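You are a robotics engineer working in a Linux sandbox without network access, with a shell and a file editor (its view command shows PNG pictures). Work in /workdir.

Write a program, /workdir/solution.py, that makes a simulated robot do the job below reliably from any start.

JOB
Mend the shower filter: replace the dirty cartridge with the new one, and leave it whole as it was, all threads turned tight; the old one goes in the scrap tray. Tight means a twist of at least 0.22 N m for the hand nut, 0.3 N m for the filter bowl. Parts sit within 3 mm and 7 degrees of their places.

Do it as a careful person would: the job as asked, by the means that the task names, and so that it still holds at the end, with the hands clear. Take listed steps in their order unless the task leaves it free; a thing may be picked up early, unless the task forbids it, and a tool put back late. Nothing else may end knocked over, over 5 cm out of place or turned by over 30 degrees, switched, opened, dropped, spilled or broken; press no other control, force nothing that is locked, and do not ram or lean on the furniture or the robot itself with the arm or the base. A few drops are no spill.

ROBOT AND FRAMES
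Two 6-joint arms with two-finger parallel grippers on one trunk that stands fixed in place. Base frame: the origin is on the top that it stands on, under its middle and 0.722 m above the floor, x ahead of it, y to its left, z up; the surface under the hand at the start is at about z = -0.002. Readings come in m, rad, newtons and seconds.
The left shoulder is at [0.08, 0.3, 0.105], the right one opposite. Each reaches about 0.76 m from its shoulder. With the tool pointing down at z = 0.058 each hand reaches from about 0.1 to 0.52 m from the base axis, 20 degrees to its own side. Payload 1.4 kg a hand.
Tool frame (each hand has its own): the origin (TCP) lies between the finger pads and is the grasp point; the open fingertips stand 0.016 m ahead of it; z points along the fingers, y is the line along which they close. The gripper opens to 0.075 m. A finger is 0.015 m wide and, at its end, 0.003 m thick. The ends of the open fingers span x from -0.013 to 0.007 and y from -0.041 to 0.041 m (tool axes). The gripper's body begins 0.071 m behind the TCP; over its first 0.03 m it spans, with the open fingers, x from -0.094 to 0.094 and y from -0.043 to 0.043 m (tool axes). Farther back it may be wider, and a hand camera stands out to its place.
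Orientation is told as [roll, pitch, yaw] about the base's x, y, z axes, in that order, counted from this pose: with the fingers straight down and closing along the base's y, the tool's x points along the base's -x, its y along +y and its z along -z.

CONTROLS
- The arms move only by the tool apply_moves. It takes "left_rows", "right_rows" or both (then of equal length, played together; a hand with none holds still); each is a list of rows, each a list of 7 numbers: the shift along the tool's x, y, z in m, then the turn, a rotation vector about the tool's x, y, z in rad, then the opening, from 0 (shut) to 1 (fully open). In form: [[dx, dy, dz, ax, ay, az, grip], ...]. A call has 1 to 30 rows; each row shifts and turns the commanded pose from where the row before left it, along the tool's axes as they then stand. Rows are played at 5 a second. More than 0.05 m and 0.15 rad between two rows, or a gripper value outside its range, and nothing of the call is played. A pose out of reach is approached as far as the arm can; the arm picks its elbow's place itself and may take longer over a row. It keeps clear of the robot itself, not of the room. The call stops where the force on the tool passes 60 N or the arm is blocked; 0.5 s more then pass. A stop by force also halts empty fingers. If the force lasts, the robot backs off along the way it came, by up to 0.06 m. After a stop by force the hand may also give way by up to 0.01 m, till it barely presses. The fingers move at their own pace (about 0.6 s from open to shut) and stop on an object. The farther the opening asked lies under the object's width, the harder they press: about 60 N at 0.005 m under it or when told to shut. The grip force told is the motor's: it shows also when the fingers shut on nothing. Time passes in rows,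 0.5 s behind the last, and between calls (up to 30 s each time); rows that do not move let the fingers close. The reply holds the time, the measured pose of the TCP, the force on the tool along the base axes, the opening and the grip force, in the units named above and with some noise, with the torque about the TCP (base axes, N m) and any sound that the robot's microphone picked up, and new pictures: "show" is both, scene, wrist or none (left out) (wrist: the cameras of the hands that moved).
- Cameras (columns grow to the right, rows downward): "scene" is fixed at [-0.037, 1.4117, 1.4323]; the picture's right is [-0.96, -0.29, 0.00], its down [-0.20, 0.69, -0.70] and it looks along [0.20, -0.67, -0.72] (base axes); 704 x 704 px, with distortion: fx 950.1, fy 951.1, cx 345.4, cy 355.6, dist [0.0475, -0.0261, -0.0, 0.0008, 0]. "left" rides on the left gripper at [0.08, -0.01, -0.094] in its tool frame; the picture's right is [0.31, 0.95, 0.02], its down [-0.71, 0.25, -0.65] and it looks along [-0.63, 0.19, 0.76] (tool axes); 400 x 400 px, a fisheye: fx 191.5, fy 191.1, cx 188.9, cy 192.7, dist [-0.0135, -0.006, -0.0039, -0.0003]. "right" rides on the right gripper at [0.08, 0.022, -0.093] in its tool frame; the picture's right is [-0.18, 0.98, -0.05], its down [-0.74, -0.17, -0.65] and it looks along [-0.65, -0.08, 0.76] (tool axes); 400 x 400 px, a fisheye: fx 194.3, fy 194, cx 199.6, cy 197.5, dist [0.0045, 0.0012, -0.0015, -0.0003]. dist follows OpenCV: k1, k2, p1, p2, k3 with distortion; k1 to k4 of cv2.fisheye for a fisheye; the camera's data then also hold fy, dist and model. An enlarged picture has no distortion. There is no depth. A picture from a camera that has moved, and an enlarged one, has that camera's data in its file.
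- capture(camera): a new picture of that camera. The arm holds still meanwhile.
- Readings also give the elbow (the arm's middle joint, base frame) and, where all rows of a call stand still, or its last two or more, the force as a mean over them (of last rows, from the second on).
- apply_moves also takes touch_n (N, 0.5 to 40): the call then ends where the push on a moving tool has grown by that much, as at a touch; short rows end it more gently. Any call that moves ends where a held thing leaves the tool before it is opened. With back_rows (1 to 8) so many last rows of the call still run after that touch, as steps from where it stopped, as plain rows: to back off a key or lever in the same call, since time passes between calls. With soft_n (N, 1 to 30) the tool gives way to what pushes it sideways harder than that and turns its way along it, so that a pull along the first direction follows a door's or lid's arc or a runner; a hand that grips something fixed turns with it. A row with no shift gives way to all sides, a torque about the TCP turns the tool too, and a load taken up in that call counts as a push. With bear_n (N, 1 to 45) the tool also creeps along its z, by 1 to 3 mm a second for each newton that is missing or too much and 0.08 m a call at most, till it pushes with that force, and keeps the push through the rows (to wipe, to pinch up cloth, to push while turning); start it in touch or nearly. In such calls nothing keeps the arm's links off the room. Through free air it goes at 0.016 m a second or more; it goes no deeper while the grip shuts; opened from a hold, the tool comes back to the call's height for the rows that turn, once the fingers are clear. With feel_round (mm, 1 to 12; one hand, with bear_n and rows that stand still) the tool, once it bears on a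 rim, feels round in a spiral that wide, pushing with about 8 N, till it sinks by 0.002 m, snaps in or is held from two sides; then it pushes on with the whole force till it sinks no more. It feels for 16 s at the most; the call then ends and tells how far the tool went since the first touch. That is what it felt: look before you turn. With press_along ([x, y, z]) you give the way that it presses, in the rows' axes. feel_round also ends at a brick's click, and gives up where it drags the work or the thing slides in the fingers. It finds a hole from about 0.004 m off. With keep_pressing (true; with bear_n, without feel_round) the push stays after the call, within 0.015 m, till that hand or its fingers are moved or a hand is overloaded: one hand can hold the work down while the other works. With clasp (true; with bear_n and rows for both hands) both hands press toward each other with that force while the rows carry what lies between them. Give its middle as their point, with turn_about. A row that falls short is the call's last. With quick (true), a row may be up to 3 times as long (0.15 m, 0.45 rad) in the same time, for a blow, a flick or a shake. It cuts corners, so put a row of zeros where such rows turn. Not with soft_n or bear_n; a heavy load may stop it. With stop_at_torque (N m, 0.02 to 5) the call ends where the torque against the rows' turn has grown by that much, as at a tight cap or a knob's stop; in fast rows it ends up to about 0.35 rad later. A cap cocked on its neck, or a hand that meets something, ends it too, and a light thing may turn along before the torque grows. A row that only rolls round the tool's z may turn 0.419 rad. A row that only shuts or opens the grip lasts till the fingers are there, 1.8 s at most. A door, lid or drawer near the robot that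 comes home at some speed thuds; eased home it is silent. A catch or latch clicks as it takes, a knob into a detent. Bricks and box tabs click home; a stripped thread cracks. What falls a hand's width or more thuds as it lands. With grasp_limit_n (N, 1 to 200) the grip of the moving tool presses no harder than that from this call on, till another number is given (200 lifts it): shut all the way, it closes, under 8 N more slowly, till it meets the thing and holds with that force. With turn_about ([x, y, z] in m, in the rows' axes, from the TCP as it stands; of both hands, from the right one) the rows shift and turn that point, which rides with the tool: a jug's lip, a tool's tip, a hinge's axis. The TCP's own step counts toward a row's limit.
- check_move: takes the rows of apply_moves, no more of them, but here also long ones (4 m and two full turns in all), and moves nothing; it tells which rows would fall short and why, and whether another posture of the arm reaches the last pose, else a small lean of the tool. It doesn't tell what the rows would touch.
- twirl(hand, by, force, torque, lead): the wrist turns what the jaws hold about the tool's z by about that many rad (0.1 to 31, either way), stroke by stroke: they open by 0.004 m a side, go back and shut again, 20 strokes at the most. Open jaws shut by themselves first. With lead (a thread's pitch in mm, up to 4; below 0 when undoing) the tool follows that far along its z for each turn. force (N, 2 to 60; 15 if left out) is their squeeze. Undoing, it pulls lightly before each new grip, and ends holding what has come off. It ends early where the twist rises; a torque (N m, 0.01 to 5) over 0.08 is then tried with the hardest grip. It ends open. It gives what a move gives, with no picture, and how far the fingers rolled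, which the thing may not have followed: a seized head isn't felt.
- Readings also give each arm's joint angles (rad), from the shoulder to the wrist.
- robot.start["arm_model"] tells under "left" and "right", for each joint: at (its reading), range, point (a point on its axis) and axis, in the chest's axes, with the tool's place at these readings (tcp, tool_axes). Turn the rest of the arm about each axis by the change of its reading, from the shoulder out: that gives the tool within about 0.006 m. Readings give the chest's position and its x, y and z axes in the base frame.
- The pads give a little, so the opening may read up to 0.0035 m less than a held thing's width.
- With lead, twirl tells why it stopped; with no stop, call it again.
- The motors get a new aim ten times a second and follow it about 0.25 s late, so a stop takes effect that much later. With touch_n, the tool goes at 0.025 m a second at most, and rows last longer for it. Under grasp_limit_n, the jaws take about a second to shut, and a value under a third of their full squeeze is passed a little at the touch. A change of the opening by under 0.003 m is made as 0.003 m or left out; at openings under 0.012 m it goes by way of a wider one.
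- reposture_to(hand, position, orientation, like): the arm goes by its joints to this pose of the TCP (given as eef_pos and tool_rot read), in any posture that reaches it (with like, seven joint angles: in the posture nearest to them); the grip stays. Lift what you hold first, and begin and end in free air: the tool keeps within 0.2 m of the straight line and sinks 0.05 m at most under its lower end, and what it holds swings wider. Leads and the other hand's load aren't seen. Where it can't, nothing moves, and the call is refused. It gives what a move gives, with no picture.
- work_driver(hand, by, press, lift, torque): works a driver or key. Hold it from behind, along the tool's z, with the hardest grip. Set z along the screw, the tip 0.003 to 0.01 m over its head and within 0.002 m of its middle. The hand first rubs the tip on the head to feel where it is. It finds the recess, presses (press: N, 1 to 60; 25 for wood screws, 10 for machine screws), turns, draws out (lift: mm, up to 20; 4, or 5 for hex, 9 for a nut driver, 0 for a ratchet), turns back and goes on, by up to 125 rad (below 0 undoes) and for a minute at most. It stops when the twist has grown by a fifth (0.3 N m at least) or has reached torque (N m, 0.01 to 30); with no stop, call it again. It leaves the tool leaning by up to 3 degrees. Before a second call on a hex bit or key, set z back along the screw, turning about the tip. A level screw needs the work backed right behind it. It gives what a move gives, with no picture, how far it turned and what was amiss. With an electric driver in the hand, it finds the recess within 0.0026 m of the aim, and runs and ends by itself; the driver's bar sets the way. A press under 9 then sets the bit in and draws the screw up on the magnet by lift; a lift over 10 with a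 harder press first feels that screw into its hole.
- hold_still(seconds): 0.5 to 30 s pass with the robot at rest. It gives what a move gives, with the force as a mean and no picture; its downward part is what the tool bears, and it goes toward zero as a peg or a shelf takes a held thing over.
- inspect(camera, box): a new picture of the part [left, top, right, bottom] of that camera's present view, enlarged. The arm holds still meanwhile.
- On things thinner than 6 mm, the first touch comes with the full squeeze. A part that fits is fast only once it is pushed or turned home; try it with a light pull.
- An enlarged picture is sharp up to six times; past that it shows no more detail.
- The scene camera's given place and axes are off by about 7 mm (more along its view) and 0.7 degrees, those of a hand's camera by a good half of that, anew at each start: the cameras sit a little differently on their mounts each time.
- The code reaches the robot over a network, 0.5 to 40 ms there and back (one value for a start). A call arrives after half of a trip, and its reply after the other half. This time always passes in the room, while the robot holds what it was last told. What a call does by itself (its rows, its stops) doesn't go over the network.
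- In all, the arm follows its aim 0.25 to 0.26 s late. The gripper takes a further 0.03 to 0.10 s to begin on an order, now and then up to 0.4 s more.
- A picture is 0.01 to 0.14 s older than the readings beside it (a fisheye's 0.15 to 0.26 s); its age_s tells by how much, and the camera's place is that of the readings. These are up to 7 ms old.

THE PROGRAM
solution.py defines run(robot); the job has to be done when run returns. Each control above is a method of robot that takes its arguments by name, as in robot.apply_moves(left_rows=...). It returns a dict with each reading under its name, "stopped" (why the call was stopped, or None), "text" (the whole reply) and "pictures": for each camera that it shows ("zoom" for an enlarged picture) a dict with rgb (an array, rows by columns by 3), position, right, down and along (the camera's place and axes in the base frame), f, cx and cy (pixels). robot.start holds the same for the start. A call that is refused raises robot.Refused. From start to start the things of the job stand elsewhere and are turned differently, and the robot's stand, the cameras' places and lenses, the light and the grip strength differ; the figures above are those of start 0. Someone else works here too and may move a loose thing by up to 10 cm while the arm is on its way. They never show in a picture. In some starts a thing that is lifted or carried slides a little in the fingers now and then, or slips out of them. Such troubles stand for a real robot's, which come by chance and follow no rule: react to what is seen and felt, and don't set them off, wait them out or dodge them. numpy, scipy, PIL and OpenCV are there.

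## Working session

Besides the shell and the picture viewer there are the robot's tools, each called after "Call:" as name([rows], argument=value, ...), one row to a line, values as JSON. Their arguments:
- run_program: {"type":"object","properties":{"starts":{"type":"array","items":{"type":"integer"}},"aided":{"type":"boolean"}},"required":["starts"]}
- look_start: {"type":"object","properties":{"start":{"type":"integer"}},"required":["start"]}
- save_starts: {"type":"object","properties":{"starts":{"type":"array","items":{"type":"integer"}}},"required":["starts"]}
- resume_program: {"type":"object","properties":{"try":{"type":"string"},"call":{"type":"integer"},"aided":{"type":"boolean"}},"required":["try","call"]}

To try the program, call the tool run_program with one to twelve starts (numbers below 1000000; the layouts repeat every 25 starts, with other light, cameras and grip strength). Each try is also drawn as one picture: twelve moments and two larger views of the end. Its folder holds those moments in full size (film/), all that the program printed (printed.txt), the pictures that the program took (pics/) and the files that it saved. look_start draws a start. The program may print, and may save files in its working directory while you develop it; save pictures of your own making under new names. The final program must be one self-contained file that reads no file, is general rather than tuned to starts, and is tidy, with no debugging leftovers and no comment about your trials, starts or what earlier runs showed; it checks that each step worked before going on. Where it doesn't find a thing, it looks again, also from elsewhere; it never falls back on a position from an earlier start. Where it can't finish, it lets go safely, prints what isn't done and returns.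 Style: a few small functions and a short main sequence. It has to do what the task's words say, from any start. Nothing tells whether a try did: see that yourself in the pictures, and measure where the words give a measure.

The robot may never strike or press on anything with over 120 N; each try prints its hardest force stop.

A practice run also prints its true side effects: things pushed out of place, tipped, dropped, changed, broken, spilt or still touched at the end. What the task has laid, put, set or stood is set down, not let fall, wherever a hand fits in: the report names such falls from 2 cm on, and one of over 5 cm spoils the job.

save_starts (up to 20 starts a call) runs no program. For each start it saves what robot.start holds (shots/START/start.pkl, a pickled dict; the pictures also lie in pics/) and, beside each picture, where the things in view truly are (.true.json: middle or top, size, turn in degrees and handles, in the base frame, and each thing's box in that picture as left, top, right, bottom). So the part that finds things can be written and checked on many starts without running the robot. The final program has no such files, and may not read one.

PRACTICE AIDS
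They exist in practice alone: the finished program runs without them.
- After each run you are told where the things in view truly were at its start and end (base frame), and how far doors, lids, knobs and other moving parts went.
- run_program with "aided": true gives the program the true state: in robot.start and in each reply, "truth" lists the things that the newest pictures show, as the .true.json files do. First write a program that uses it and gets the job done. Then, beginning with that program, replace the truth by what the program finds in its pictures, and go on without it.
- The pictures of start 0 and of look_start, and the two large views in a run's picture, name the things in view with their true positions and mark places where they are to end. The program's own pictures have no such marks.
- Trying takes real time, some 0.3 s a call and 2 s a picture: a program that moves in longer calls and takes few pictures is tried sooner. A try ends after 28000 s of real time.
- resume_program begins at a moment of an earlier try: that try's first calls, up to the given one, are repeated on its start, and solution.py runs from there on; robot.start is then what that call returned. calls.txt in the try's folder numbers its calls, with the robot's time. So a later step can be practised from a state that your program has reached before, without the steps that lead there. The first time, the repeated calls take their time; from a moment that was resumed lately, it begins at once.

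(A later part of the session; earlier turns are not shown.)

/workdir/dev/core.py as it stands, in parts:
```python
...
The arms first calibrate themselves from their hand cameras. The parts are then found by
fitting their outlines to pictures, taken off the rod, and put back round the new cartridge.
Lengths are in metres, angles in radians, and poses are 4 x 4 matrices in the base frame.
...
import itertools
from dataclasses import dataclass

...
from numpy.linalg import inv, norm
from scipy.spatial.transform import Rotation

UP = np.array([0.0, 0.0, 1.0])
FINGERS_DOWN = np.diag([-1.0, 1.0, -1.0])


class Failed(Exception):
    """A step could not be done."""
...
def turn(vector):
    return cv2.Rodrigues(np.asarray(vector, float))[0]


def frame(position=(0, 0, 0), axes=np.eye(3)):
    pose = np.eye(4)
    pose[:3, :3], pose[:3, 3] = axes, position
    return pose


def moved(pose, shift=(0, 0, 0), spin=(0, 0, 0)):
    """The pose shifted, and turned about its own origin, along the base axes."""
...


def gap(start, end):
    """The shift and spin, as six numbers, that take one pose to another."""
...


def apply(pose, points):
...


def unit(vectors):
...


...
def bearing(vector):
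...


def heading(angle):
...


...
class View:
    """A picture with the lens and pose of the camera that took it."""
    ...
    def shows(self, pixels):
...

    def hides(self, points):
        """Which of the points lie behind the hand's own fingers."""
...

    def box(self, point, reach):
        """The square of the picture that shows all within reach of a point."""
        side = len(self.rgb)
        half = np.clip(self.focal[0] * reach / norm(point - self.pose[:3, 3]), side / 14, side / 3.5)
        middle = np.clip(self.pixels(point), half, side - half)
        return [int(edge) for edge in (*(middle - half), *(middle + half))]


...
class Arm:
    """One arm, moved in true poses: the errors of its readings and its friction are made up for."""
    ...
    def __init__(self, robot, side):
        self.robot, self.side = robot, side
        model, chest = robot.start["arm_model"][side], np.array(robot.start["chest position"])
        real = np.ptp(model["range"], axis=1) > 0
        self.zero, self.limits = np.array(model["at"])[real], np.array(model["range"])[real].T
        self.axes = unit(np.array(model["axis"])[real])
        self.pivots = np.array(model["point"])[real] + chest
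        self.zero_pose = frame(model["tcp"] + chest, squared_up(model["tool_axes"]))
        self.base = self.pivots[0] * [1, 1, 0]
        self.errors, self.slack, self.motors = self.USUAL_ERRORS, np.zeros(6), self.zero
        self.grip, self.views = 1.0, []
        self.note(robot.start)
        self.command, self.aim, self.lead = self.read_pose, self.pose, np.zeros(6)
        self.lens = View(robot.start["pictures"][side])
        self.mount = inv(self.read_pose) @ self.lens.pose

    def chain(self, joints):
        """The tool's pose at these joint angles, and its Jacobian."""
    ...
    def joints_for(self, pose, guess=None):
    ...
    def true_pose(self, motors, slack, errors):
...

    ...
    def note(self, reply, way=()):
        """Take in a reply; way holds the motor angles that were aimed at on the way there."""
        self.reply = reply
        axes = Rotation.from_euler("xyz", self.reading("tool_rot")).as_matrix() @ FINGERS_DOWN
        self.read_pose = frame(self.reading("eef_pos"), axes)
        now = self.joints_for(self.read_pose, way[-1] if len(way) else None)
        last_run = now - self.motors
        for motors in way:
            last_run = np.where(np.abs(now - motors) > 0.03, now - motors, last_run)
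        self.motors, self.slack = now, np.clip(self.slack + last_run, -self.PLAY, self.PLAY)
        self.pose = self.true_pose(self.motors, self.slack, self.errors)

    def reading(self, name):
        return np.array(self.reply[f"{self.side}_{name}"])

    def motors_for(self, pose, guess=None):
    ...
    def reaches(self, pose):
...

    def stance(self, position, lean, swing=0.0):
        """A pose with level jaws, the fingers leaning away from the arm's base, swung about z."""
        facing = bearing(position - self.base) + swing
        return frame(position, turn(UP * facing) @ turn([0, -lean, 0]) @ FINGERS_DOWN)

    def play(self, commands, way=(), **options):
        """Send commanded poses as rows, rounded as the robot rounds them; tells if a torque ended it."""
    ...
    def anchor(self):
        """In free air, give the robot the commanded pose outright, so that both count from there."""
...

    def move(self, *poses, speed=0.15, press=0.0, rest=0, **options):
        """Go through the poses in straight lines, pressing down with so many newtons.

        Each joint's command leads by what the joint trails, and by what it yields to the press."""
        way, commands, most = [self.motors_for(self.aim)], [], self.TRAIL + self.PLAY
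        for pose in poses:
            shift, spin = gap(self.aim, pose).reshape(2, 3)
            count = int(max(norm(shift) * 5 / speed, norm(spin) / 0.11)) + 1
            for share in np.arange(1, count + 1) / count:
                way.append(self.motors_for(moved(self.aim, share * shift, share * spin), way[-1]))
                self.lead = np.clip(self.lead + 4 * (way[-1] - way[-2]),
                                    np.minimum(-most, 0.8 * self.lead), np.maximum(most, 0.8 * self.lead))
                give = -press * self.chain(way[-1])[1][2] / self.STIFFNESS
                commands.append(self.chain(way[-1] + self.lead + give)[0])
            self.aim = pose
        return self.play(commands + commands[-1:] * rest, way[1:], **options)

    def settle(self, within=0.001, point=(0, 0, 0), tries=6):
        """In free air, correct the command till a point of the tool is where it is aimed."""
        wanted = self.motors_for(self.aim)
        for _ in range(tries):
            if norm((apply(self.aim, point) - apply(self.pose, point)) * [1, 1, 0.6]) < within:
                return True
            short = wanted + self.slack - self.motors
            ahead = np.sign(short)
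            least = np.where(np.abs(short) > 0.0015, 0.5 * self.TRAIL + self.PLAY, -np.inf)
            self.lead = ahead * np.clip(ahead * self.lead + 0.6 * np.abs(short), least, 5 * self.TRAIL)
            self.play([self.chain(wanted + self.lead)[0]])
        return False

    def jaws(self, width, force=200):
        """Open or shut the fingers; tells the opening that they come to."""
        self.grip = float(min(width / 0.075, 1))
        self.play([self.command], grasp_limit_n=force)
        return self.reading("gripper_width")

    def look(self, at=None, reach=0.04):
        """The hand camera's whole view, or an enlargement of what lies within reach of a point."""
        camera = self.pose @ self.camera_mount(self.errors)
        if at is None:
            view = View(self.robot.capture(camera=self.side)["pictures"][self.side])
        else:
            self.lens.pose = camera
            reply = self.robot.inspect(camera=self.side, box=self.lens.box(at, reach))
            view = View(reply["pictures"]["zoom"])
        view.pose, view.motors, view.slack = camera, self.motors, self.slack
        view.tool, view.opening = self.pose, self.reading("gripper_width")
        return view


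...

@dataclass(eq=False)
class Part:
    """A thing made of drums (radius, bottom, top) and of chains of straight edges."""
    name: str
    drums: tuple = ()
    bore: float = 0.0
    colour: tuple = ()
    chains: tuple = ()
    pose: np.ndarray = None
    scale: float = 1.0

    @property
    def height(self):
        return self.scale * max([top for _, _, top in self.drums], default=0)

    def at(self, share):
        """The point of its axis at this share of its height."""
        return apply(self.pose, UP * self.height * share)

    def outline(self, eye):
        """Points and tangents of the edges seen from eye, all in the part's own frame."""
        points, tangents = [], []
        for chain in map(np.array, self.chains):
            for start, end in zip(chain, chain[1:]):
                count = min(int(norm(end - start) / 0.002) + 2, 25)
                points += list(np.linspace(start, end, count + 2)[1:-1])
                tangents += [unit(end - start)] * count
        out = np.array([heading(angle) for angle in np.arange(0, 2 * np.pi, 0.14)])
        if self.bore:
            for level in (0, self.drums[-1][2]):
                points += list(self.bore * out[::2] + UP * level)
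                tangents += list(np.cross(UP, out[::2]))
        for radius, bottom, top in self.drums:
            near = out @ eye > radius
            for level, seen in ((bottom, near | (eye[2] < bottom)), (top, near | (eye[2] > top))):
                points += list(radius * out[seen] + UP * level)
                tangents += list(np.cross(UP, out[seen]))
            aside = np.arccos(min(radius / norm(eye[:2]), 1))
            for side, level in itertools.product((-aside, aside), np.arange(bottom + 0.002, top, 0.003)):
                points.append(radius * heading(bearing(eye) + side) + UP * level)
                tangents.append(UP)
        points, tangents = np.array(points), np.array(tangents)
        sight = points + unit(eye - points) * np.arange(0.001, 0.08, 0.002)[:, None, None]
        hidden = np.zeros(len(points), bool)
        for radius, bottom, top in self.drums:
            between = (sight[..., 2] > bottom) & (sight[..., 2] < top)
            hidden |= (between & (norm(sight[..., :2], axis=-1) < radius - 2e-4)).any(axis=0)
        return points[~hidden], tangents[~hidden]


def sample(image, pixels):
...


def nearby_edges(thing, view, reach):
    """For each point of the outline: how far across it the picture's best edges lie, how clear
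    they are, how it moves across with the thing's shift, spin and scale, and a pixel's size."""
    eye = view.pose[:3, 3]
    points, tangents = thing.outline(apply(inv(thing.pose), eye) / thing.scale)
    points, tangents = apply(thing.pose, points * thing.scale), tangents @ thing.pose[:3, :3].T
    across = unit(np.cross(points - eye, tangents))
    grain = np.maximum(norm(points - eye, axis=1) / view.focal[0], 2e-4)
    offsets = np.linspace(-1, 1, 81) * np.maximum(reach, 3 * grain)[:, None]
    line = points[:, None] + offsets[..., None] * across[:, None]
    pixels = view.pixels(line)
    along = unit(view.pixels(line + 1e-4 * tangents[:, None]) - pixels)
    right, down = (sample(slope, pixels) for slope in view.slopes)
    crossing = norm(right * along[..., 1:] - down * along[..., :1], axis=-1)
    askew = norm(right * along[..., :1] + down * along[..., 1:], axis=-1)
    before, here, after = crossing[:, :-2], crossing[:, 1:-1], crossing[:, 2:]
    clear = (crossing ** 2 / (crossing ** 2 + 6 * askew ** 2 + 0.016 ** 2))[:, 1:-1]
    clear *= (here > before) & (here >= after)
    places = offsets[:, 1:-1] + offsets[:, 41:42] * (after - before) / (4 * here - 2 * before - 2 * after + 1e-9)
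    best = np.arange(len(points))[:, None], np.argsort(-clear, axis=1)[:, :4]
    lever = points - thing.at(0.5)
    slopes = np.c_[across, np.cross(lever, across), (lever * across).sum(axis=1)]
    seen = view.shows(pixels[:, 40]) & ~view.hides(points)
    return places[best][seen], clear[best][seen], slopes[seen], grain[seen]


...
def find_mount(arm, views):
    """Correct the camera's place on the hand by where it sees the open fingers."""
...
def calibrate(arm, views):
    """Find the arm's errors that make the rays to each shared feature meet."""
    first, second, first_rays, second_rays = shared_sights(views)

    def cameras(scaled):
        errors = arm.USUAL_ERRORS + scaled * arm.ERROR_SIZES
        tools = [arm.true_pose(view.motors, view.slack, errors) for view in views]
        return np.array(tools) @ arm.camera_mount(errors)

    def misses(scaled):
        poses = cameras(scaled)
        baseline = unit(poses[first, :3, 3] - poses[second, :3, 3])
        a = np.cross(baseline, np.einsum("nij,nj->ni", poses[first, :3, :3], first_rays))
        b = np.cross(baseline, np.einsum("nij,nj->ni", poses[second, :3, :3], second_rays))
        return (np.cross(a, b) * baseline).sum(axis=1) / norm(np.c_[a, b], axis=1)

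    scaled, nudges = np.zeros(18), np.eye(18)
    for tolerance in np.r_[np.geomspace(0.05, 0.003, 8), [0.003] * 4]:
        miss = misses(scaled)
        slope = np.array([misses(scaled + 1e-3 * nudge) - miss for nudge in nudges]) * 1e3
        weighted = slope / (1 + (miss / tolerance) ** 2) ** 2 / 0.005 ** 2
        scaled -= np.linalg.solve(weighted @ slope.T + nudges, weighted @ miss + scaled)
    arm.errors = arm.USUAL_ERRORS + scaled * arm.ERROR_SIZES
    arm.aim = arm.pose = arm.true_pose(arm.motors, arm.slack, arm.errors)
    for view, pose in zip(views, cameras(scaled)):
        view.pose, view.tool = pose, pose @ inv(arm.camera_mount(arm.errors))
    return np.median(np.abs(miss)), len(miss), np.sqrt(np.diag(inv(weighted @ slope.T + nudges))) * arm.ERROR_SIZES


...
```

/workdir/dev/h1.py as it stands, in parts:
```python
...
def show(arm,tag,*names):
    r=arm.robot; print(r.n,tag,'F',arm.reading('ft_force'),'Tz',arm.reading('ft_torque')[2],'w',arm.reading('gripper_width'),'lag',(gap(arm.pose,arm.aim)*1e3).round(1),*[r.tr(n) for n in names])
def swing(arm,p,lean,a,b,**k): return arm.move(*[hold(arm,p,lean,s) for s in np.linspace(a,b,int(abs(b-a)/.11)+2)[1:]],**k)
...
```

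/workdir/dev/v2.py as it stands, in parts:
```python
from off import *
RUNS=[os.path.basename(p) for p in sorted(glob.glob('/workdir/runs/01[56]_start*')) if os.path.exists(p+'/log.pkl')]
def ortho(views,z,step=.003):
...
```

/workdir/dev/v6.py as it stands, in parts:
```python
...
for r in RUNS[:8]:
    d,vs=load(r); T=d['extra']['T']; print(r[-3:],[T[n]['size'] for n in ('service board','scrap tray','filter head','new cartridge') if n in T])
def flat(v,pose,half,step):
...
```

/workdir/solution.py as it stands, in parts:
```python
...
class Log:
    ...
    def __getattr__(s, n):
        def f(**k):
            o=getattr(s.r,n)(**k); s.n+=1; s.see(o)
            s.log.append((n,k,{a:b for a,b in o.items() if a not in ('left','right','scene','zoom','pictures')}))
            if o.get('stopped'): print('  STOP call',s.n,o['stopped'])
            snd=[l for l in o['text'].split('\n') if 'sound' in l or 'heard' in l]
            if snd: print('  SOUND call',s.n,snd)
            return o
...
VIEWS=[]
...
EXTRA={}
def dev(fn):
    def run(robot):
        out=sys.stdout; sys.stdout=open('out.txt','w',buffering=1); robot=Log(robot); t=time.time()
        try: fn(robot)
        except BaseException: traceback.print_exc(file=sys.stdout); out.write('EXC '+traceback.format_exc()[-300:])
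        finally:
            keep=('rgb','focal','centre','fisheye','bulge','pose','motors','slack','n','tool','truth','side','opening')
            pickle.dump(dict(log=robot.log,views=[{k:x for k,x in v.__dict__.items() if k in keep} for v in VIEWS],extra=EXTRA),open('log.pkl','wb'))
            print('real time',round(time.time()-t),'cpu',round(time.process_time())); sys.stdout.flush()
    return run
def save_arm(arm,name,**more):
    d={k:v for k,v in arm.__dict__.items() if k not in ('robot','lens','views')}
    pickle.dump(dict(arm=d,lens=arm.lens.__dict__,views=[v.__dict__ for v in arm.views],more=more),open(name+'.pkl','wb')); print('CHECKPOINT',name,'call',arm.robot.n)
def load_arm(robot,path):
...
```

```bash
cd /workdir/dev; cp -r src src_ctx2; python3 - <<'E'
s=open('src/a_base.py').read()
s=s.replace("from dataclasses import dataclass","from dataclasses import dataclass, replace").replace("from scipy.spatial","from scipy.ndimage import gaussian_filter, label, maximum_filter\nfrom scipy.spatial")
s=s.replace("FINGERS_DOWN = np.diag([-1.0, 1.0, -1.0])\n","FINGERS_DOWN = np.diag([-1.0, 1.0, -1.0])\nPINCH = np.array([-0.001, 0.0, 0.011])  # where the pads hold a part, in the tool's frame\n")
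s+='''def apart(first, second):
    """The distance between points as seen from above."""
    return norm((first - second)[..., :2], axis=-1)


def at_height(point, height):
    return np.r_[point[:2], height]


'''
open('src/a_base.py','w').write(s)

s=open('src/b_view.py').read()
s=s[:s.index("    def box(")]+'''    def box(self, points, margin):
        """The square of the picture that shows the points with a margin round them."""
        side, pixels = len(self.rgb), self.pixels(points)
        margin *= self.focal[0] / norm(points.mean(axis=0) - self.pose[:3, 3])
        half = np.clip(np.ptp(pixels, axis=0).max() / 2 + margin, side / 14, side / 3.5)
        middle = np.clip((pixels.min(axis=0) + pixels.max(axis=0)) / 2, half, side - half)
        return [int(edge) for edge in (*(middle - half), *(middle + half))]


'''
open('src/b_view.py','w').write(s)

s=open('src/c_arm.py').read()
s=s.replace("self.grip, self.views = 1.0, []","self.grip, self.views, self.held, self.grasp = 1.0, [], None, None")
s=s.replace('''        self.pose = self.true_pose(self.motors, self.slack, self.errors)

''','''        self.pose = self.true_pose(self.motors, self.slack, self.errors)
        if self.held:
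            self.held.pose = self.pose @ self.grasp

''')
s=s.replace('''    def stance(self, position, lean, swing=0.0):
        """A pose with level jaws, the fingers leaning away from the arm's base, swung about z."""
        facing = bearing(position - self.base) + swing
        return frame(position, turn(UP * facing) @ turn([0, -lean, 0]) @ FINGERS_DOWN)
''','''    def stance(self, point, lean, swing=0.0):
        """A pose with level jaws at the point, the fingers leaning away from the arm, then swung about z."""
        facing = bearing(point - self.base) + swing
        return frame(point, turn(UP * facing) @ turn([0, -lean, 0]) @ FINGERS_DOWN) @ frame(-PINCH)

    @property
    def swing(self):
        outward = turn(UP * bearing(apply(self.aim, PINCH) - self.base))
        return bearing(np.cross(self.aim[:3, 1], UP) @ outward)

    def raised(self, pose, rise):
        """The pose raised, and leaning outward as little as the wrist needs there."""
        across = heading(bearing(pose[:3, 3] - self.base) - np.pi / 2)
        for lean in np.arange(0, 1.3, 0.1):
            if self.reaches(moved(pose, UP * rise, across * lean)):
                return moved(pose, UP * rise, across * lean)
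        raise Failed(f"the {self.side} arm does not reach there")

    def arc(self, start, end):
        """Poses from start to end, as the joints would go by themselves."""
        first, last = self.joints_for(start, self.zero), self.joints_for(end, self.zero)
        count = int(max(np.abs(last - first).max() / 0.09, norm(gap(start, end)[:3]) / 0.025)) + 2
        return [self.chain(joints)[0] for joints in np.linspace(first, last, count)]
''')
s=s.replace('''    def move(self, *poses,''','''    def command_for(self, motors, press=0.0):
        """Each joint's command leads by what the joint trails, and by what it yields to press and load."""
        load = self.held.weight if self.held else 0.0
        return self.chain(motors + self.lead + (load - press) * self.chain(motors)[1][2] / self.STIFFNESS)[0]

    def move(self, *poses,''')
s=s.replace('''so many newtons.

        Each joint's command leads by what the joint trails, and by what it yields to the press."""''','so many newtons."""')
s=s.replace('''                give = -press * self.chain(way[-1])[1][2] / self.STIFFNESS
                commands.append(self.chain(way[-1] + self.lead + give)[0])
''','''                commands.append(self.command_for(way[-1], press))
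''').replace("self.play([self.chain(wanted + self.lead)[0]])","self.play([self.command_for(wanted)])").replace("point=(0, 0, 0), tries=6","point=PINCH, tries=5")
s=s.replace('''    def look(self, at=None, reach=0.04):
        """The hand camera's whole view, or an enlargement of what lies within reach of a point."""''','''    def look(self, at=None, margin=0.008):
        """The hand camera's whole view, or an enlargement of one thing."""''')
s=s.replace('''            reply = self.robot.inspect(camera=self.side, box=self.lens.box(at, reach))
            view = View(reply["pictures"]["zoom"])''','''            box = self.lens.box(at.outline(camera[:3, 3])[0], margin)
            view = View(self.robot.inspect(camera=self.side, box=box)["pictures"]["zoom"])''')
open('src/c_arm.py','w').write(s)

s=open('src/e_fit.py').read()
a=s.index("@dataclass"); b=s.index("        points, tangents = [], []")
s=s[:a]+'''@dataclass(eq=False)
class Thing:
    """A thing made of drums (radius, bottom, top) and of chains of straight edges."""
    name: str
    drums: tuple = ()
    bore: float = 0.0
    colour: tuple = ()
    chains: tuple = ()
    level: float = 0.0   # the height of its place above the filter's seat
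    pinch: float = 0.009  # how far below its top it is held
    weight: float = 0.2  # N
    pitch: float = 0.0   # of its thread
    twist: float = 0.0   # the reading in N m, friction included, at which it is surely tight
    pose: np.ndarray = None
    scale: float = 1.0

    @property
    def height(self):
        return self.scale * self.drums[-1][2] if self.drums else 0.0

    @property
    def radius(self):
        return self.scale * (max(self.drums)[0] if self.drums else np.abs(self.chains).max())

    @property
    def width(self):
        """Its thickness where it is held."""
        return 2 * self.scale * self.drums[-1][0]

    @property
    def tilt(self):
        """The spin that takes upright to its axis."""
        return unit(np.cross(UP, self.pose[:3, 2])) * np.arccos(np.clip(self.pose[2, 2], -1, 1))

    def at(self, share, beyond=0.0):
        """The point of its axis at this share of its height, and so far beyond."""
        return apply(self.pose, UP * (self.height * share + beyond))

    def placed(self, middle, axes=np.eye(3)):
        """A copy of it with its middle there."""
        return replace(self, pose=frame(middle, axes) @ frame(-UP * self.height / 2))

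    def outline(self, eye):
        """Points and tangents of the edges that are seen from eye."""
        eye = apply(inv(self.pose), eye) / self.scale
'''+s[b:]
s=s.replace("        return points[~hidden], tangents[~hidden]","        return apply(self.pose, points[~hidden] * self.scale), tangents[~hidden] @ self.pose[:3, :3].T")
s=s.replace('''    points, tangents = thing.outline(apply(inv(thing.pose), eye) / thing.scale)
    points, tangents = apply(thing.pose, points * thing.scale), tangents @ thing.pose[:3, :3].T
''','''    points, tangents = thing.outline(eye)
''')
open('src/e_fit.py','w').write(s)

s=open('src/f_calib.py').read().replace("Part(","Thing(")
a=s.index("    return np.median(np.abs(miss)), len(miss)")
s=s[:a]+'''    return np.median(np.abs(miss)) < 0.004


# Bearing toward the other arm, reach, height, lean, swing and roll of the views from above the work.
SURVEY = [(-0.35, 0.24, 0.22, 0.50, 0.0, 0), (-0.45, 0.25, 0.23, 0.70, 0.8, 0), (-0.10, 0.38, 0.33, 1.15, 0.4, 0),
          (0.00, 0.18, 0.21, 0.40, 0.0, 0), (0.10, 0.26, 0.23, 0.80, 0.9, 0), (0.30, 0.23, 0.29, 1.00, 0.0, 0),
          (0.40, 0.26, 0.23, 0.75, -0.8, 0), (0.55, 0.39, 0.31, 1.10, -0.3, 0), (0.60, 0.20, 0.21, 0.45, 0.4, 0),
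          (0.80, 0.32, 0.22, 0.55, 0.1, 0), (0.85, 0.26, 0.23, 0.80, -0.9, 0), (0.90, 0.28, 0.22, 0.40, 0, -1.5),
          (0.40, 0.24, 0.22, 0.40, 0, -1.5), (-0.10, 0.24, 0.22, 0.40, 0, -1.5), (-0.60, 0.24, 0.22, 0.40, 0, -0.6),
          (-0.70, 0.24, 0.22, 0.40, 0, 1.5), (-0.10, 0.24, 0.22, 0.40, 0, 1.5), (0.45, 0.28, 0.22, 0.40, 0, 1.5)]


def survey(arm):
    """Rise, and take pictures of the work from all round."""
    inward, views = -np.sign(arm.base[1]), []
    arm.move(arm.raised(arm.aim, max(0.23 - arm.aim[2, 3], 0)))
    arm.anchor()
    for toward, reach, height, lean, swing, roll in SURVEY:
        spot = arm.base + heading(inward * toward) * reach + UP * height
        pose = arm.stance(spot, lean, inward * swing) @ frame(axes=turn(-UP * inward * roll))
        arm.move(*([pose] if views else arm.arc(arm.aim, pose)), rest=2)
        views.append(arm.look())
    return views


def wake(arm):
    """Calibrate the arm on its first picture and on a survey."""
    arm.views = [arm.look()]
    for _ in range(2):
        arm.views += survey(arm)
        find_mount(arm, arm.views)
        if calibrate(arm, arm.views):
            return
    raise Failed(f"the {arm.side} arm's pictures do not agree with each other")


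'''
s=s.replace('''each shared feature meet."""''','''each shared feature meet; tells if they do."""')
open('src/f_calib.py','w').write(s)
E
cat > src/g_bench.py <<'E'
# ---------------------------------------------------------------- the bench

WOOD, BLUE = (205, 180, 150), (75, 115, 180)
CARTRIDGE = [(0.0215, 0, 0.036)]
ROD_END = [(0.0036, 0.072, 0.082), (0.0026, 0.082, 0.083)]
SEAT = 0.032    # the height of the cartridge's seat above the board
REACH = 0.46    # how far from its base an arm works with the fingers down
# Points on the outside of an open hand, in the tool's frame.
HAND = np.array([radius * heading(angle) - UP * 0.071 for radius in (0.05, 0.095) for angle in np.arange(0, 6.2, 0.39)]
                + [(x, side * y, z) for side in (1, -1) for x, y, z in
                   [(0, 0.02, 0.016), (0, 0.041, 0.016), (0, 0.047, -0.015), (0, 0.061, -0.05), (-0.05, 0.05, -0.045)]])


def rectangle(across, along, level=0.0):
    return [(x * across / 2, y * along / 2, level) for x, y in ((1, 1), (1, -1), (-1, -1), (-1, 1), (1, 1))]


class Bench:
    """The two arms and the things of the job, at their usual sizes till they have been seen."""

    def __init__(self, robot):
        self.arms = [Arm(robot, "right"), Arm(robot, "left")]
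        self.worker = None
        self.bowl = Thing("filter bowl", [(0.033, 0, 0.010), (0.0318, 0.0928, 0.094), (0.0166, 0.099, 0.1143)],
                          colour=BLUE, pinch=0.005, weight=1.8, pitch=0.002, twist=0.6)
        self.nut = Thing("hand nut", [(0.0131, 0, 0.011)], 0.0036, (190, 50, 35),
                         level=0.076, pinch=0.003, pitch=0.00125, twist=0.5)
        self.block = Thing("carbon block", [(0.0212, 0, 0.005), (0.0212, 0.005, 0.025), (0.0212, 0.025, 0.03)],
                           0.0045, (75, 75, 80), level=0.045)
        self.spacer = Thing("spacer disc", [(0.0235, 0, 0.009)], 0.0045, BLUE, level=0.036, pinch=0.0015)
        self.dirty = Thing("dirty cartridge", CARTRIDGE, 0.0045, (165, 105, 50))
        self.new = Thing("new cartridge", CARTRIDGE, 0.0045, (235, 230, 228))
        self.head = Thing("filter head", [(0.0336, -0.016, 0), (0.028, 0, 0.009), (0.0035, 0.009, 0.072), *ROD_END])
        self.tray = Thing("scrap tray", [(0.06, 0, 0.022)], colour=(170, 60, 55))
        self.mat = Thing("mat", colour=(160, 185, 170), chains=[rectangle(0.184, 0.195)])
        self.parts = [self.bowl, self.nut, self.block, self.spacer, self.dirty, self.new]

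    @property
    def top(self):
        """The height of the board."""
        return self.mat.pose[2, 3]

    def standing(self, but=None):
        """The things whose places are known."""
        return [thing for thing in (*self.parts, self.head, self.tray) if thing.pose is not None and thing is not but]

    def home(self, part):
        """The pose of the part's place in the filter."""
        return self.head.pose @ frame(UP * part.level * self.head.scale)

    def on_rod(self, part):
        return self.head.pose is not None and norm(apply(inv(self.head.pose), part.at(0.5))[:2]) < 0.008

    def clearance(self, points, things):
        """How far the points keep from the things, each taken as an upright drum."""
        least = 1.0
        for thing in things:
            middle, lying = thing.at(0.5), norm(thing.pose[:2, 2])
            beside = apart(points, middle) - thing.radius - lying * thing.height / 3
            above = points[:, 2] - max(thing.at(0)[2], thing.at(1)[2]) - lying * thing.radius
            least = min(least, np.maximum(beside, above).min())
        return least

    def crowding(self, arm, pose):
        """By how much a hand at work lacks room beside other things, the table and its own arm."""
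        points = apply(pose, HAND)
        others = [thing for thing in self.standing(arm.held) if apart(thing.at(0.8), apply(pose, PINCH)) > 0.025]
        room = (self.clearance(points, others), points[HAND[:, 2] < -0.06, 2].min() - self.top + 0.012,
                apart(points, arm.base).min() - 0.07)
        return sum(max(0.02 - each, 0) for each in room)

    def free_spot(self, part, arm):
        """A place on the board, on the mat if it may be, where this arm and the worker have room."""
        across, along = np.mgrid[-0.075:0.08:0.0075, -0.58:0.08:0.0075].reshape(2, -1)
        spots = apply(self.mat.pose, np.c_[across, along, 0 * along] * self.mat.scale)
        best = (0.05, 0.07) if part is self.bowl else (-0.06, -0.06)
        cost = 0.05 * np.hypot(across - best[0], along - best[1])
        for other in self.standing(part):
            room = 0.145 if self.bowl in (part, other) else {self.head: 0.13, self.tray: 0.12}.get(other, 0.08)
            cost += np.maximum(room - apart(spots, other.at(0.5)), 0)
        for base in (arm.base, self.worker.base):
            cost += 3 * np.abs(apart(spots, base) - np.clip(apart(spots, base), 0.21, REACH - 0.02))
        return spots[cost.argmin()]


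E
cat > src/h_find.py <<'E'
# ---------------------------------------------------------------- finding things

FOUND = 0.3  # the share of its outline that shows where a thing truly is
CELL = 0.004


def colour_map(thing, height, views):
    """A grid over the bench at this height, and how like the thing's colour each cell looks."""
    x, y = np.mgrid[0.08:0.54:CELL, -0.64:0.64:CELL]
    points, total, count = np.dstack([x, y, 0 * x + height]), 0, 0
    for view in views:
        pixels = view.pixels(points)
        seen = view.shows(pixels) & (norm(points - view.pose[:3, 3], axis=-1) < 0.5)
        seen[seen] = ~view.hides(points[seen])
        total, count = total + seen[..., None] * np.log(sample(view.shades, pixels) + 0.08), count + seen
    shades, hue_first = total / np.maximum(count, 1)[..., None], np.eye(3) - 0.2
    shades = (shades - np.median(shades[(count > 1) & (x < 0.4)], axis=0)) @ hue_first
    wanted = np.log(np.add(thing.colour, 20) / np.add(WOOD, 20)) @ hue_first
    strong = np.interp(shades @ wanted / (wanted @ wanted), (0.2, 0.7), (0, 1))
    return points, (count > 1) * strong * np.interp(unit(shades) @ unit(wanted), (0.6, 0.9), (0, 1))


def likely_places(bench, thing, height):
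    """Where the surveys show a patch of the thing's colour and size, the likeliest first."""
    places = []
    for arm in bench.arms:
        points, like = colour_map(thing, height, arm.views)
        score = gaussian_filter(like, 0.5 * thing.radius / CELL) - gaussian_filter(like, 1.6 * thing.radius / CELL)
        peaks = (score == maximum_filter(score, 11)) & (score > 0.08)
        if bench.mat.pose is not None:
            score *= np.interp(apply(inv(bench.mat.pose), points)[..., 0], (0.11, 0.15), (1, 0.3))
        places += zip(-score[peaks], points[peaks].tolist())
    return [np.array(point) for _, point in sorted(places)[:4]]


def guesses(bench, thing, height):
    """Copies of the thing where it was last seen, then where its colour shows, if need be in new pictures."""
    known = thing.pose is not None
    if known:
        yield replace(thing)
    for look_again in (True,) if known else (False, True):
        for arm in bench.arms if look_again else ():
            make_way(bench, arm)
            arm.views = survey(arm)
        yield from (thing.placed(point) for point in likely_places(bench, thing, height))


def best_fit(trials, views, shift, spin, growth=0.005):
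    """Fit each of the trials; tells the share found of the best one, and that one."""
    shares = []
    for trial in trials:
        fit(trial, views, shift, spin, growth)
        shares.append(fit(trial, views, 0.002, np.minimum(spin, 0.05), growth))
    return max(shares), trials[np.argmax(shares)]


def look_round(bench, arm, thing, enlarged=True):
    """Pictures of the thing from three sides."""
    away = thing.at(0.5) - arm.base
    over = arm.base + heading(bearing(away)) * max(norm(away[:2]), 0.21) + UP * (thing.at(1)[2] + 0.03)
    views = []
    for swing in (0.9, -0.9, 0):
        travel(bench, arm, arm.stance(over, 0.1, swing))
        views.append(arm.look(thing if enlarged else None, 0.016))
    return views


def arm_for(bench, point):
    if bench.worker and apart(point, bench.worker.base) < REACH:
        return bench.worker
    return min(bench.arms, key=lambda arm: apart(point, arm.base))


def locate(bench, part):
    """Find how and where the part stands or lies; tells the arm that is over it."""
    for guess in guesses(bench, part, bench.top + min(part.height / 2, part.radius)):
        arm, middle = arm_for(bench, guess.at(0.5)), guess.at(0.5)
        views = look_round(bench, arm, guess)
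        share, best = best_fit([guess], views, 0.004, (0.04, 0.04, 0))
        if share < 1.4 * FOUND and not bench.on_rod(guess):
            tilts = [(0, 0, 0)] + [heading(angle) * np.pi / 2 for angle in np.arange(0, 6.2, 0.57)]
            trials = [guess] + [part.placed(middle, turn(tilt)) for tilt in tilts]
            share, best = best_fit(trials, views, 0.007, (0.2, 0.2, 0.2))
        if share > FOUND:
            part.pose, part.scale = best.pose, best.scale
            return arm
    raise Failed(f"the {part.name} is not to be seen")


def find_filter(bench):
    """Find the closed filter, which tells the size of all its parts and the arm that works on it."""
    bowl = bench.bowl
    for guess in guesses(bench, bowl, 0.138):
        arm = arm_for(bench, guess.at(0.5))
        guess = bowl.placed(at_height(guess.at(0.5), 0.098))
        fit(guess, arm.views, 0.008, (0.05, 0.05, 0), 0.02)
        share, best = best_fit([guess], look_round(bench, arm, guess), 0.004, (0.05, 0.05, 0), 0.02)
        if share > FOUND:
            bench.worker, bench.head.pose = arm, best.pose
            for thing in (bench.head, bench.mat, *bench.parts):
                thing.scale = best.scale
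            for part in bench.parts[:-1]:
                part.pose = bench.home(part)
            return
    raise Failed("the filter is not to be seen")


def find_mat(bench):
    """Find the mat, which tells how the board lies."""
    for guess in guesses(bench, bench.mat, bench.head.at(0)[2] - SEAT):
        trials = [guess.placed(guess.at(0), turn(UP * angle)) for angle in (-0.3, -0.15, 0, 0.15, 0.3)]
        views = min(bench.arms, key=lambda arm: apart(guess.at(0), arm.base)).views
        best = best_fit(trials, views, (0.008, 0.008, 0.004), (0.01, 0.01, 0.06))[1]
        views = bench.worker.views + [bench.worker.look()]
        if best_fit([best], views, 0.006, (0.01, 0.01, 0.02))[0] > FOUND / 2:
            bench.mat.pose = best.pose
            return
    raise Failed("the mat is not to be seen")


def see_tray(bench, guess, views):
    """Take the tray's middle from the patch of its colour nearest to the guess; tells if there is one."""
    points, like = colour_map(guess, bench.top + 0.012, views)
    patches, count = label(gaussian_filter(like, 1) > 0.4)
    for patch in sorted((points[patches == n + 1] for n in range(count)), key=lambda p: apart(p, guess.at(0)).mean()):
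        middle, sides, _ = cv2.minAreaRect(np.float32(patch[:, :2]))
        if 0.07 < min(sides) and max(sides) < 0.15 and apart(at_height(middle, 0), guess.at(0)) < 0.13:
            bench.tray.pose = frame(at_height(middle, bench.top))
            return True
    return False


def find_tray(bench):
    for guess in guesses(bench, bench.tray, bench.top + 0.012):
        tall = replace(guess, pose=moved(guess.pose, UP * 0.08))
        if see_tray(bench, guess, look_round(bench, arm_for(bench, guess.at(0)), tall, enlarged=False)):
            return
    raise Failed("the scrap tray is not to be seen")


def find_rod(bench, level):
    """Measure where the end of the rod is that stands out above this level."""
    head = bench.head
    foot = max(level, 0.06)
    drums = [(radius, max(bottom - foot, 0), top - foot) for radius, bottom, top in head.drums if top > foot]
    rod = replace(head, name="rod", drums=drums, pose=head.pose @ frame(UP * foot * head.scale))
    if best_fit([rod], look_round(bench, bench.worker, rod), (0.003, 0.003, 0.0015), (0, 0, 0), 0)[0] < FOUND:
        raise Failed("the rod is not to be seen")
    head.pose = moved(head.pose, rod.at(1) - head.at(1))


E
cat > src/i_hands.py <<'E'
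# ---------------------------------------------------------------- carrying parts

def travel(bench, arm, goal):
    """Go to the goal or to just above it, no higher than is needed to clear everything."""
    make_way(bench, arm)
    arm.move(*way_over(bench, arm, goal), rest=2)
    arm.anchor()


def way_over(bench, arm, goal):
    bulk = HAND
    if arm.held:
        rim = [arm.held.radius * heading(angle) for angle in np.arange(0, 6.2, 0.52)]
        bulk = np.r_[HAND, apply(arm.grasp, rim)]
    for floor in np.arange(0.075, 0.2, 0.02):
        way = arm.arc(*[arm.raised(end, max(floor - apply(end, bulk)[:, 2].min(), 0)) for end in (arm.aim, goal)])
        if min(bench.clearance(apply(pose, bulk), bench.standing(arm.held)) for pose in way) > 0.018:
            break
    return way


def make_way(bench, working=None):
    """Take all but the working arm to their rest, up and out at the side."""
    for arm in bench.arms:
        rest = arm.stance(arm.base + heading(np.sign(arm.base[1])) * 0.22 + UP * 0.22, 0.5)
        if arm is not working and norm(gap(arm.aim, rest)) > 0.05:
            arm.move(*arm.arc(arm.raised(arm.aim, max(0.22 - arm.aim[2, 3], 0)), rest))


def presenting(bench, arm, grasp, *points):
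    """The easiest poses that bring the foot of a part so grasped to the points, or None."""
    lean = np.clip(np.arctan2(-grasp[0, 2], -grasp[2, 2]), -0.62, 0.62)
    options = []
    for swing in np.arange(-1.6, 1.7, 0.4):
        poses = [arm.stance(point, lean, swing) for point in points]
        poses = [moved(pose, point - (pose @ grasp)[:3, 3]) for pose, point in zip(poses, points)]
        options.append((abs(swing) + 100 * bench.crowding(arm, poses[0]), poses))
    options.sort(key=lambda option: option[0])
    return next((poses for _, poses in options if all(map(arm.reaches, poses))), None)


def lift_for(bench, part):
    """How far the part has to go along its axis to be clear."""
    return bench.head.at(1, 0.02)[2] - part.at(0)[2] if bench.on_rod(part) else 0.03


def best_grip(bench, arm, part, goals):
    """The easiest hold from which the arm can lift the part and stand it at the goals; either end may be its top."""
    options = []
    for axes in (part.pose[:3, :3], part.pose[:3, :3] @ FINGERS_DOWN)[:2 if part.bore else 1]:
        turned = part.placed(part.at(0.5), axes)
        point, tilt = turned.at(1, -part.pinch), turned.tilt * (norm(turned.tilt) > 0.07)
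        for lean, swing in itertools.product(np.arange(-1, 1.05, 0.1), np.arange(-3, 3.1, 0.3)):
            pose = frame(point, turn(tilt)) @ frame(-point) @ arm.stance(point, lean, swing)
            if pose[2, 2] < -0.6:
                cost = 3 * abs(lean - 0.12) + 0.3 * abs(swing) + 100 * bench.crowding(arm, pose)
                options.append((cost, pose, turned.pose))
    for _, pose, part.pose in sorted(options, key=lambda option: option[0]):
        if (arm.reaches(pose) and arm.reaches(moved(pose, UP * (lift_for(bench, part) + 0.01)))
                and presenting(bench, arm, inv(pose) @ part.pose, *goals)):
            return pose
    raise Failed(f"the {part.name} lies where it cannot be gripped")


def shut_on(arm, part, force):
    arm.settle(tries=3)
    if abs(arm.jaws(0, force) + 0.001 - part.width) > 0.005:
        raise Failed(f"the fingers missed the {part.name}")


def see_in_hand(arm):
    """Measure how the held part sits in the fingers."""
    view = arm.look(arm.held)
    for shift, spin in ((0.0015, 0.04), (0.005, 0.15)):
        seen = replace(arm.held)
        if fit(seen, [view], shift, (spin, spin, 0)) > FOUND:
            arm.held.pose, arm.grasp = seen.pose, inv(arm.pose) @ seen.pose
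            return
    raise Failed(f"the {arm.held.name} is not to be seen in the hand")


def pick_up(bench, arm, part, *goals):
    """Lift a part that has just been located, unscrewing it if need be."""
    if part.pitch and bench.on_rod(part):
        unscrew(bench, arm, part)
    else:
        pose = best_grip(bench, arm, part, goals)
        travel(bench, arm, pose)
        if fit(replace(part), [arm.look(part)], 0.001) < FOUND / 1.5:
            raise Failed(f"the {part.name} has been moved")
        arm.move(pose, speed=0.06)
        shut_on(arm, part, 25)
    arm.held, arm.grasp = part, inv(arm.pose) @ part.pose
    along = bench.head.pose[:3, 2] if bench.on_rod(part) else UP
    arm.move(moved(arm.aim, along * lift_for(bench, part)), speed=0.04, rest=2)
    see_in_hand(arm)


def touch_down(arm):
    """Sink in small steps till the held part bears on something."""
    for _ in range(20):
        arm.move(moved(arm.aim, -UP * 0.0015))
        if arm.pose[2, 3] - arm.aim[2, 3] > 0.003:
            arm.move(moved(arm.aim, UP * 0.002))
            return
    raise Failed(f"there is nothing under the {arm.held.name}")


def let_go(arm, rise=0.03):
    """Open a little, rise clear, and open wide."""
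    part, arm.held = arm.held, None
    if part:
        arm.move(arm.aim)
    arm.jaws(arm.reading("gripper_width") + 0.016)
    arm.move(arm.raised(arm.aim, rise), speed=0.06)
    arm.jaws(0.075)


def set_down(bench, arm, spot):
    """Stand the held part at the spot and see that it stands there."""
    part = arm.held
    for rise in (0.05, 0.015):
        poses = presenting(bench, arm, arm.grasp, spot, spot + UP * rise)
        if not poses:
            raise Failed(f"the {part.name} cannot be stood where it should go")
        travel(bench, arm, poses[1])
        see_in_hand(arm)
    arm.move(poses[1], speed=0.06)
    arm.settle(0.002, tries=2)
    touch_down(arm)
    let_go(arm)
    part.pose = frame(part.at(0))
    if fit(part, [arm.look(part)]) < FOUND:
        locate(bench, part)
    if norm(part.tilt) > 0.2 or apart(part.at(0), spot) > 0.03:
        raise Failed(f"the {part.name} does not stand where it was put")


# ---------------------------------------------------------------- threads

def widest_stroke(arm, point, lift=0.0):
    """The lean, and the swing to either side, for turning a part that is then lifted so far."""
    for span, lean in itertools.product(np.arange(1.45, 0.5, -0.15), np.arange(0.1, 0.65, 0.05)):
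        poses = [arm.stance(point + UP * 0.008, lean, swing) for swing in (-span, span)]
        if lean < 0.22 + 4 * lift and all(map(arm.reaches, poses + [arm.stance(point + UP * lift, lean)])):
            return lean, span
    raise Failed("the arm has no room to turn there")


def swing_to(arm, lean, end, pitch=0.0, **options):
    """Swing the hand about the upright through its pinch, following a thread; tells if a torque ended it."""
    point, start = apply(arm.aim, PINCH), arm.swing
    swings = np.linspace(start, end, int(abs(end - start) / 0.105) + 2)[1:]
    return arm.move(*[arm.stance(point + UP * pitch * (swing - start) / (2 * np.pi), lean, swing) for swing in swings],
                    **options)


def take_hold(arm, part, lean, swing, force):
    """Open, swing back round the threaded part, see where it has got to, and shut on it."""
    arm.held = None
    arm.jaws(part.width + 0.02)
    views = [arm.look(part)]
    swing_to(arm, lean, swing, rest=1)
    if fit(part, views + [arm.look(part)], 0.002, (0.01, 0.01, 0)) < FOUND / 1.5:
        raise Failed(f"the {part.name} has left its thread")
    arm.move(arm.stance(part.at(1, -part.pinch), lean, swing), speed=0.05)
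    shut_on(arm, part, force)


def comes_off(arm, part):
    """Pull lightly; tells if the part follows, and then keeps hold of it."""
    arm.move(arm.aim)
    aim, height = arm.aim, arm.pose[2, 3]
    part.pose = frame(apply(arm.pose, PINCH) - UP * (part.height - part.pinch))
    arm.held, arm.grasp = part, inv(arm.pose) @ part.pose
    arm.move(moved(aim, UP * (height + 0.005 - aim[2, 3])), speed=0.02)
    if arm.pose[2, 3] < height + 0.003:
        arm.held = None
        arm.move(aim)
    return arm.held


def unscrew(bench, arm, part):
    """Turn the part loose, stroke by stroke, till it comes off its thread."""
    for stroke in range(30):
        lean, span = widest_stroke(arm, part.at(1, -part.pinch), lift_for(bench, part) + 0.012 if stroke else 0)
        take_hold(arm, part, lean, -span, 30 if stroke % 5 else 200)
        swing_to(arm, lean, span, part.pitch, press=2)
        if stroke and comes_off(arm, part):
            swing_to(arm, lean, 0)
            return
        arm.move(arm.aim)
    raise Failed(f"the {part.name} does not come off")


def screw_tight(arm, part):
    """Run the part down its thread with a light grip, then tighten it with a hard one."""
    for stroke in range(30):
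        lean, span = widest_stroke(arm, part.at(1, -part.pinch))
        take_hold(arm, part, lean, span, 12)
        if swing_to(arm, lean, -span, part.pitch, press=3, stop_at_torque=0.12):
            take_hold(arm, part, lean, 0.5, 200)
            while arm.swing > -0.7:
                swing_to(arm, lean, arm.swing - 0.03, part.pitch, press=4)
                if arm.reading("ft_torque")[2] > part.twist:
                    arm.move(arm.pose)
                    return
        elif stroke == 5 and comes_off(arm, part):
            break
        arm.move(arm.aim)
    raise Failed(f"the {part.name} does not take on its thread")


def slip_on(bench, arm, mouth, depth):
    """Feel for the place near the mouth at which the held part sinks by depth."""
    part, foot = arm.held, arm.grasp[:3, 3]
    x, y = np.mgrid[-0.005:0.005:0.0002, -0.005:0.005:0.0002]
    offsets = np.dstack([x, y, 0 * x])
    belief, offset, rim = 1 / (1 + (np.hypot(x, y) / 0.0015) ** 2) ** 2, None, None
    offset = np.cross(UP, unit(at_height(mouth, 0) - arm.base)) * 0.004
    for _ in range(25):
        see_in_hand(arm)
        above = moved(arm.aim, mouth + offset + UP * 0.004 - (arm.aim @ arm.grasp)[:3, 3])
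        arm.move(above, speed=0.03)
        arm.settle(0.0005, foot, 4)
        arm.move(moved(above, -UP * (0.004 + depth)), speed=0.015)
        arm.move(arm.aim, press=2 + part.weight)
        reached = part.at(0) - mouth
        rim = reached[2] if rim is None else rim
        if reached[2] < rim - 0.55 * depth:
            return
        belief *= 1 - 0.9 * np.exp(-(apart(offsets, reached) / 0.0009) ** 4)
        offset = offsets.reshape(-1, 3)[gaussian_filter(belief, 2).argmax()]
        arm.move(moved(above, UP * 0.002), speed=0.03, rest=1)
    raise Failed(f"the {part.name} does not go on")


E
cat > src/j_job.py <<'E'
# ---------------------------------------------------------------- the job

def look_over(bench):
    for arm in bench.arms:
        wake(arm)
        make_way(bench, bench.arms[-1])
    find_filter(bench)
    find_mat(bench)
    find_tray(bench)
    locate(bench, bench.new)


def put_aside(bench, part, arm=None):
    """Stand the part on a free spot within the worker's reach."""
    arm = arm or locate(bench, part)
    spot = bench.free_spot(part, arm)
    pick_up(bench, arm, part, spot, spot + UP * 0.05)
    set_down(bench, arm, spot)


def scrap(bench, part):
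    """Stand the part in the tray, by way of the other arm if need be."""
    arm = locate(bench, part)
    nearest = arm_for(bench, bench.tray.at(0))
    if nearest is not arm:
        spot = bench.free_spot(part, nearest)
        pick_up(bench, arm, part, spot, spot + UP * 0.05)
        set_down(bench, arm, spot)
        arm = locate(bench, part, nearest)
    pick_up(bench, arm, part, bench.tray.at(0), bench.tray.at(0, 0.05))
    set_down(bench, arm, bench.tray.at(0, 0.004))


def install(bench, part):
    """Put the part in its place in the filter, tight if it has a thread."""
    arm, head = bench.worker, bench.head
    if part is bench.bowl:
        locate(bench, bench.nut)
        head.pose = moved(head.pose, (bench.nut.at(0) - bench.home(bench.nut)[:3, 3]) * [1, 1, 0])
    else:
        find_rod(bench, part.level)
    finder = locate(bench, part)
    if finder is not arm or norm(part.tilt) > 0.15:
        put_aside(bench, part, finder)
        locate(bench, part)
    above, home = head.at(1, 0.02), bench.home(part)[:3, 3]
    pick_up(bench, arm, part, home, above + UP * 0.01)
    for _ in range(2):
        poses = presenting(bench, arm, arm.grasp, home, above)
        if not poses:
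            raise Failed(f"the {part.name} has turned in the fingers")
        travel(bench, arm, poses[1])
        see_in_hand(arm)
    arm.move(poses[1], speed=0.05)
    arm.settle(0.001, arm.grasp[:3, 3])
    slip_on(bench, arm, head.at(0, 0.009 * head.scale) if part is bench.bowl else head.at(1), 0.0027 if part.pitch else 0.005)
    if part.pitch:
        arm.move(arm.aim, press=part.weight)
        screw_tight(arm, part)
    else:
        arm.move(moved(arm.aim, (arm.pose - arm.aim)[:3, 3] + head.pose[:3, 2] * (home[2] + 0.002 - part.at(0)[2])), speed=0.03)
        touch_down(arm)
    let_go(arm)
    locate(bench, part)
    if not bench.on_rod(part) or part.at(0)[2] > home[2] + 0.0025:
        raise Failed(f"the {part.name} is not down in its place")


def recover(bench):
    """Stand what is still held on a free spot, and take the open hands up."""
    for arm in bench.arms:
        part = arm.held
        if part and arm.reading("gripper_width") < part.width - 0.008:
            arm.held = None
            part.pose = bench.home(part) if bench.on_rod(part) else frame(at_height(part.at(0), bench.top))
        elif part:
            with contextlib.suppress(Failed):
                arm.move(arm.raised(arm.aim, max(lift_for(bench, part), 0)), speed=0.04)
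                set_down(bench, arm, bench.free_spot(part, arm))
        if arm.grip < 1:
            let_go(arm)


def persist(bench, step, part):
    for _ in range(4):
        try:
            return step(bench, part)
        except Failed as trouble:
            print(f"Trying again, as {trouble}.")
            recover(bench)
    raise Failed(f"the {part.name} could not be put where it belongs")


def run(robot):
    bench = Bench(robot)
    look_over(bench)
    for part in (bench.bowl, bench.nut, bench.block, bench.spacer):
        persist(bench, put_aside, part)
    persist(bench, scrap, bench.dirty)
    for part in (bench.new, bench.spacer, bench.block, bench.nut, bench.bowl):
        persist(bench, install, part)
    make_way(bench)
E
python3 - <<'E'
s=open('src/h_find.py').read()
s=s.replace('''def arm_for(bench, point):
    if bench.worker and apart(point, bench.worker.base) < REACH:
        return bench.worker
''','''def arm_for(bench, point, wanted=None):
    """The wanted arm, or else the worker, if it reaches the point; otherwise the nearer arm."""
    wanted = wanted or bench.worker
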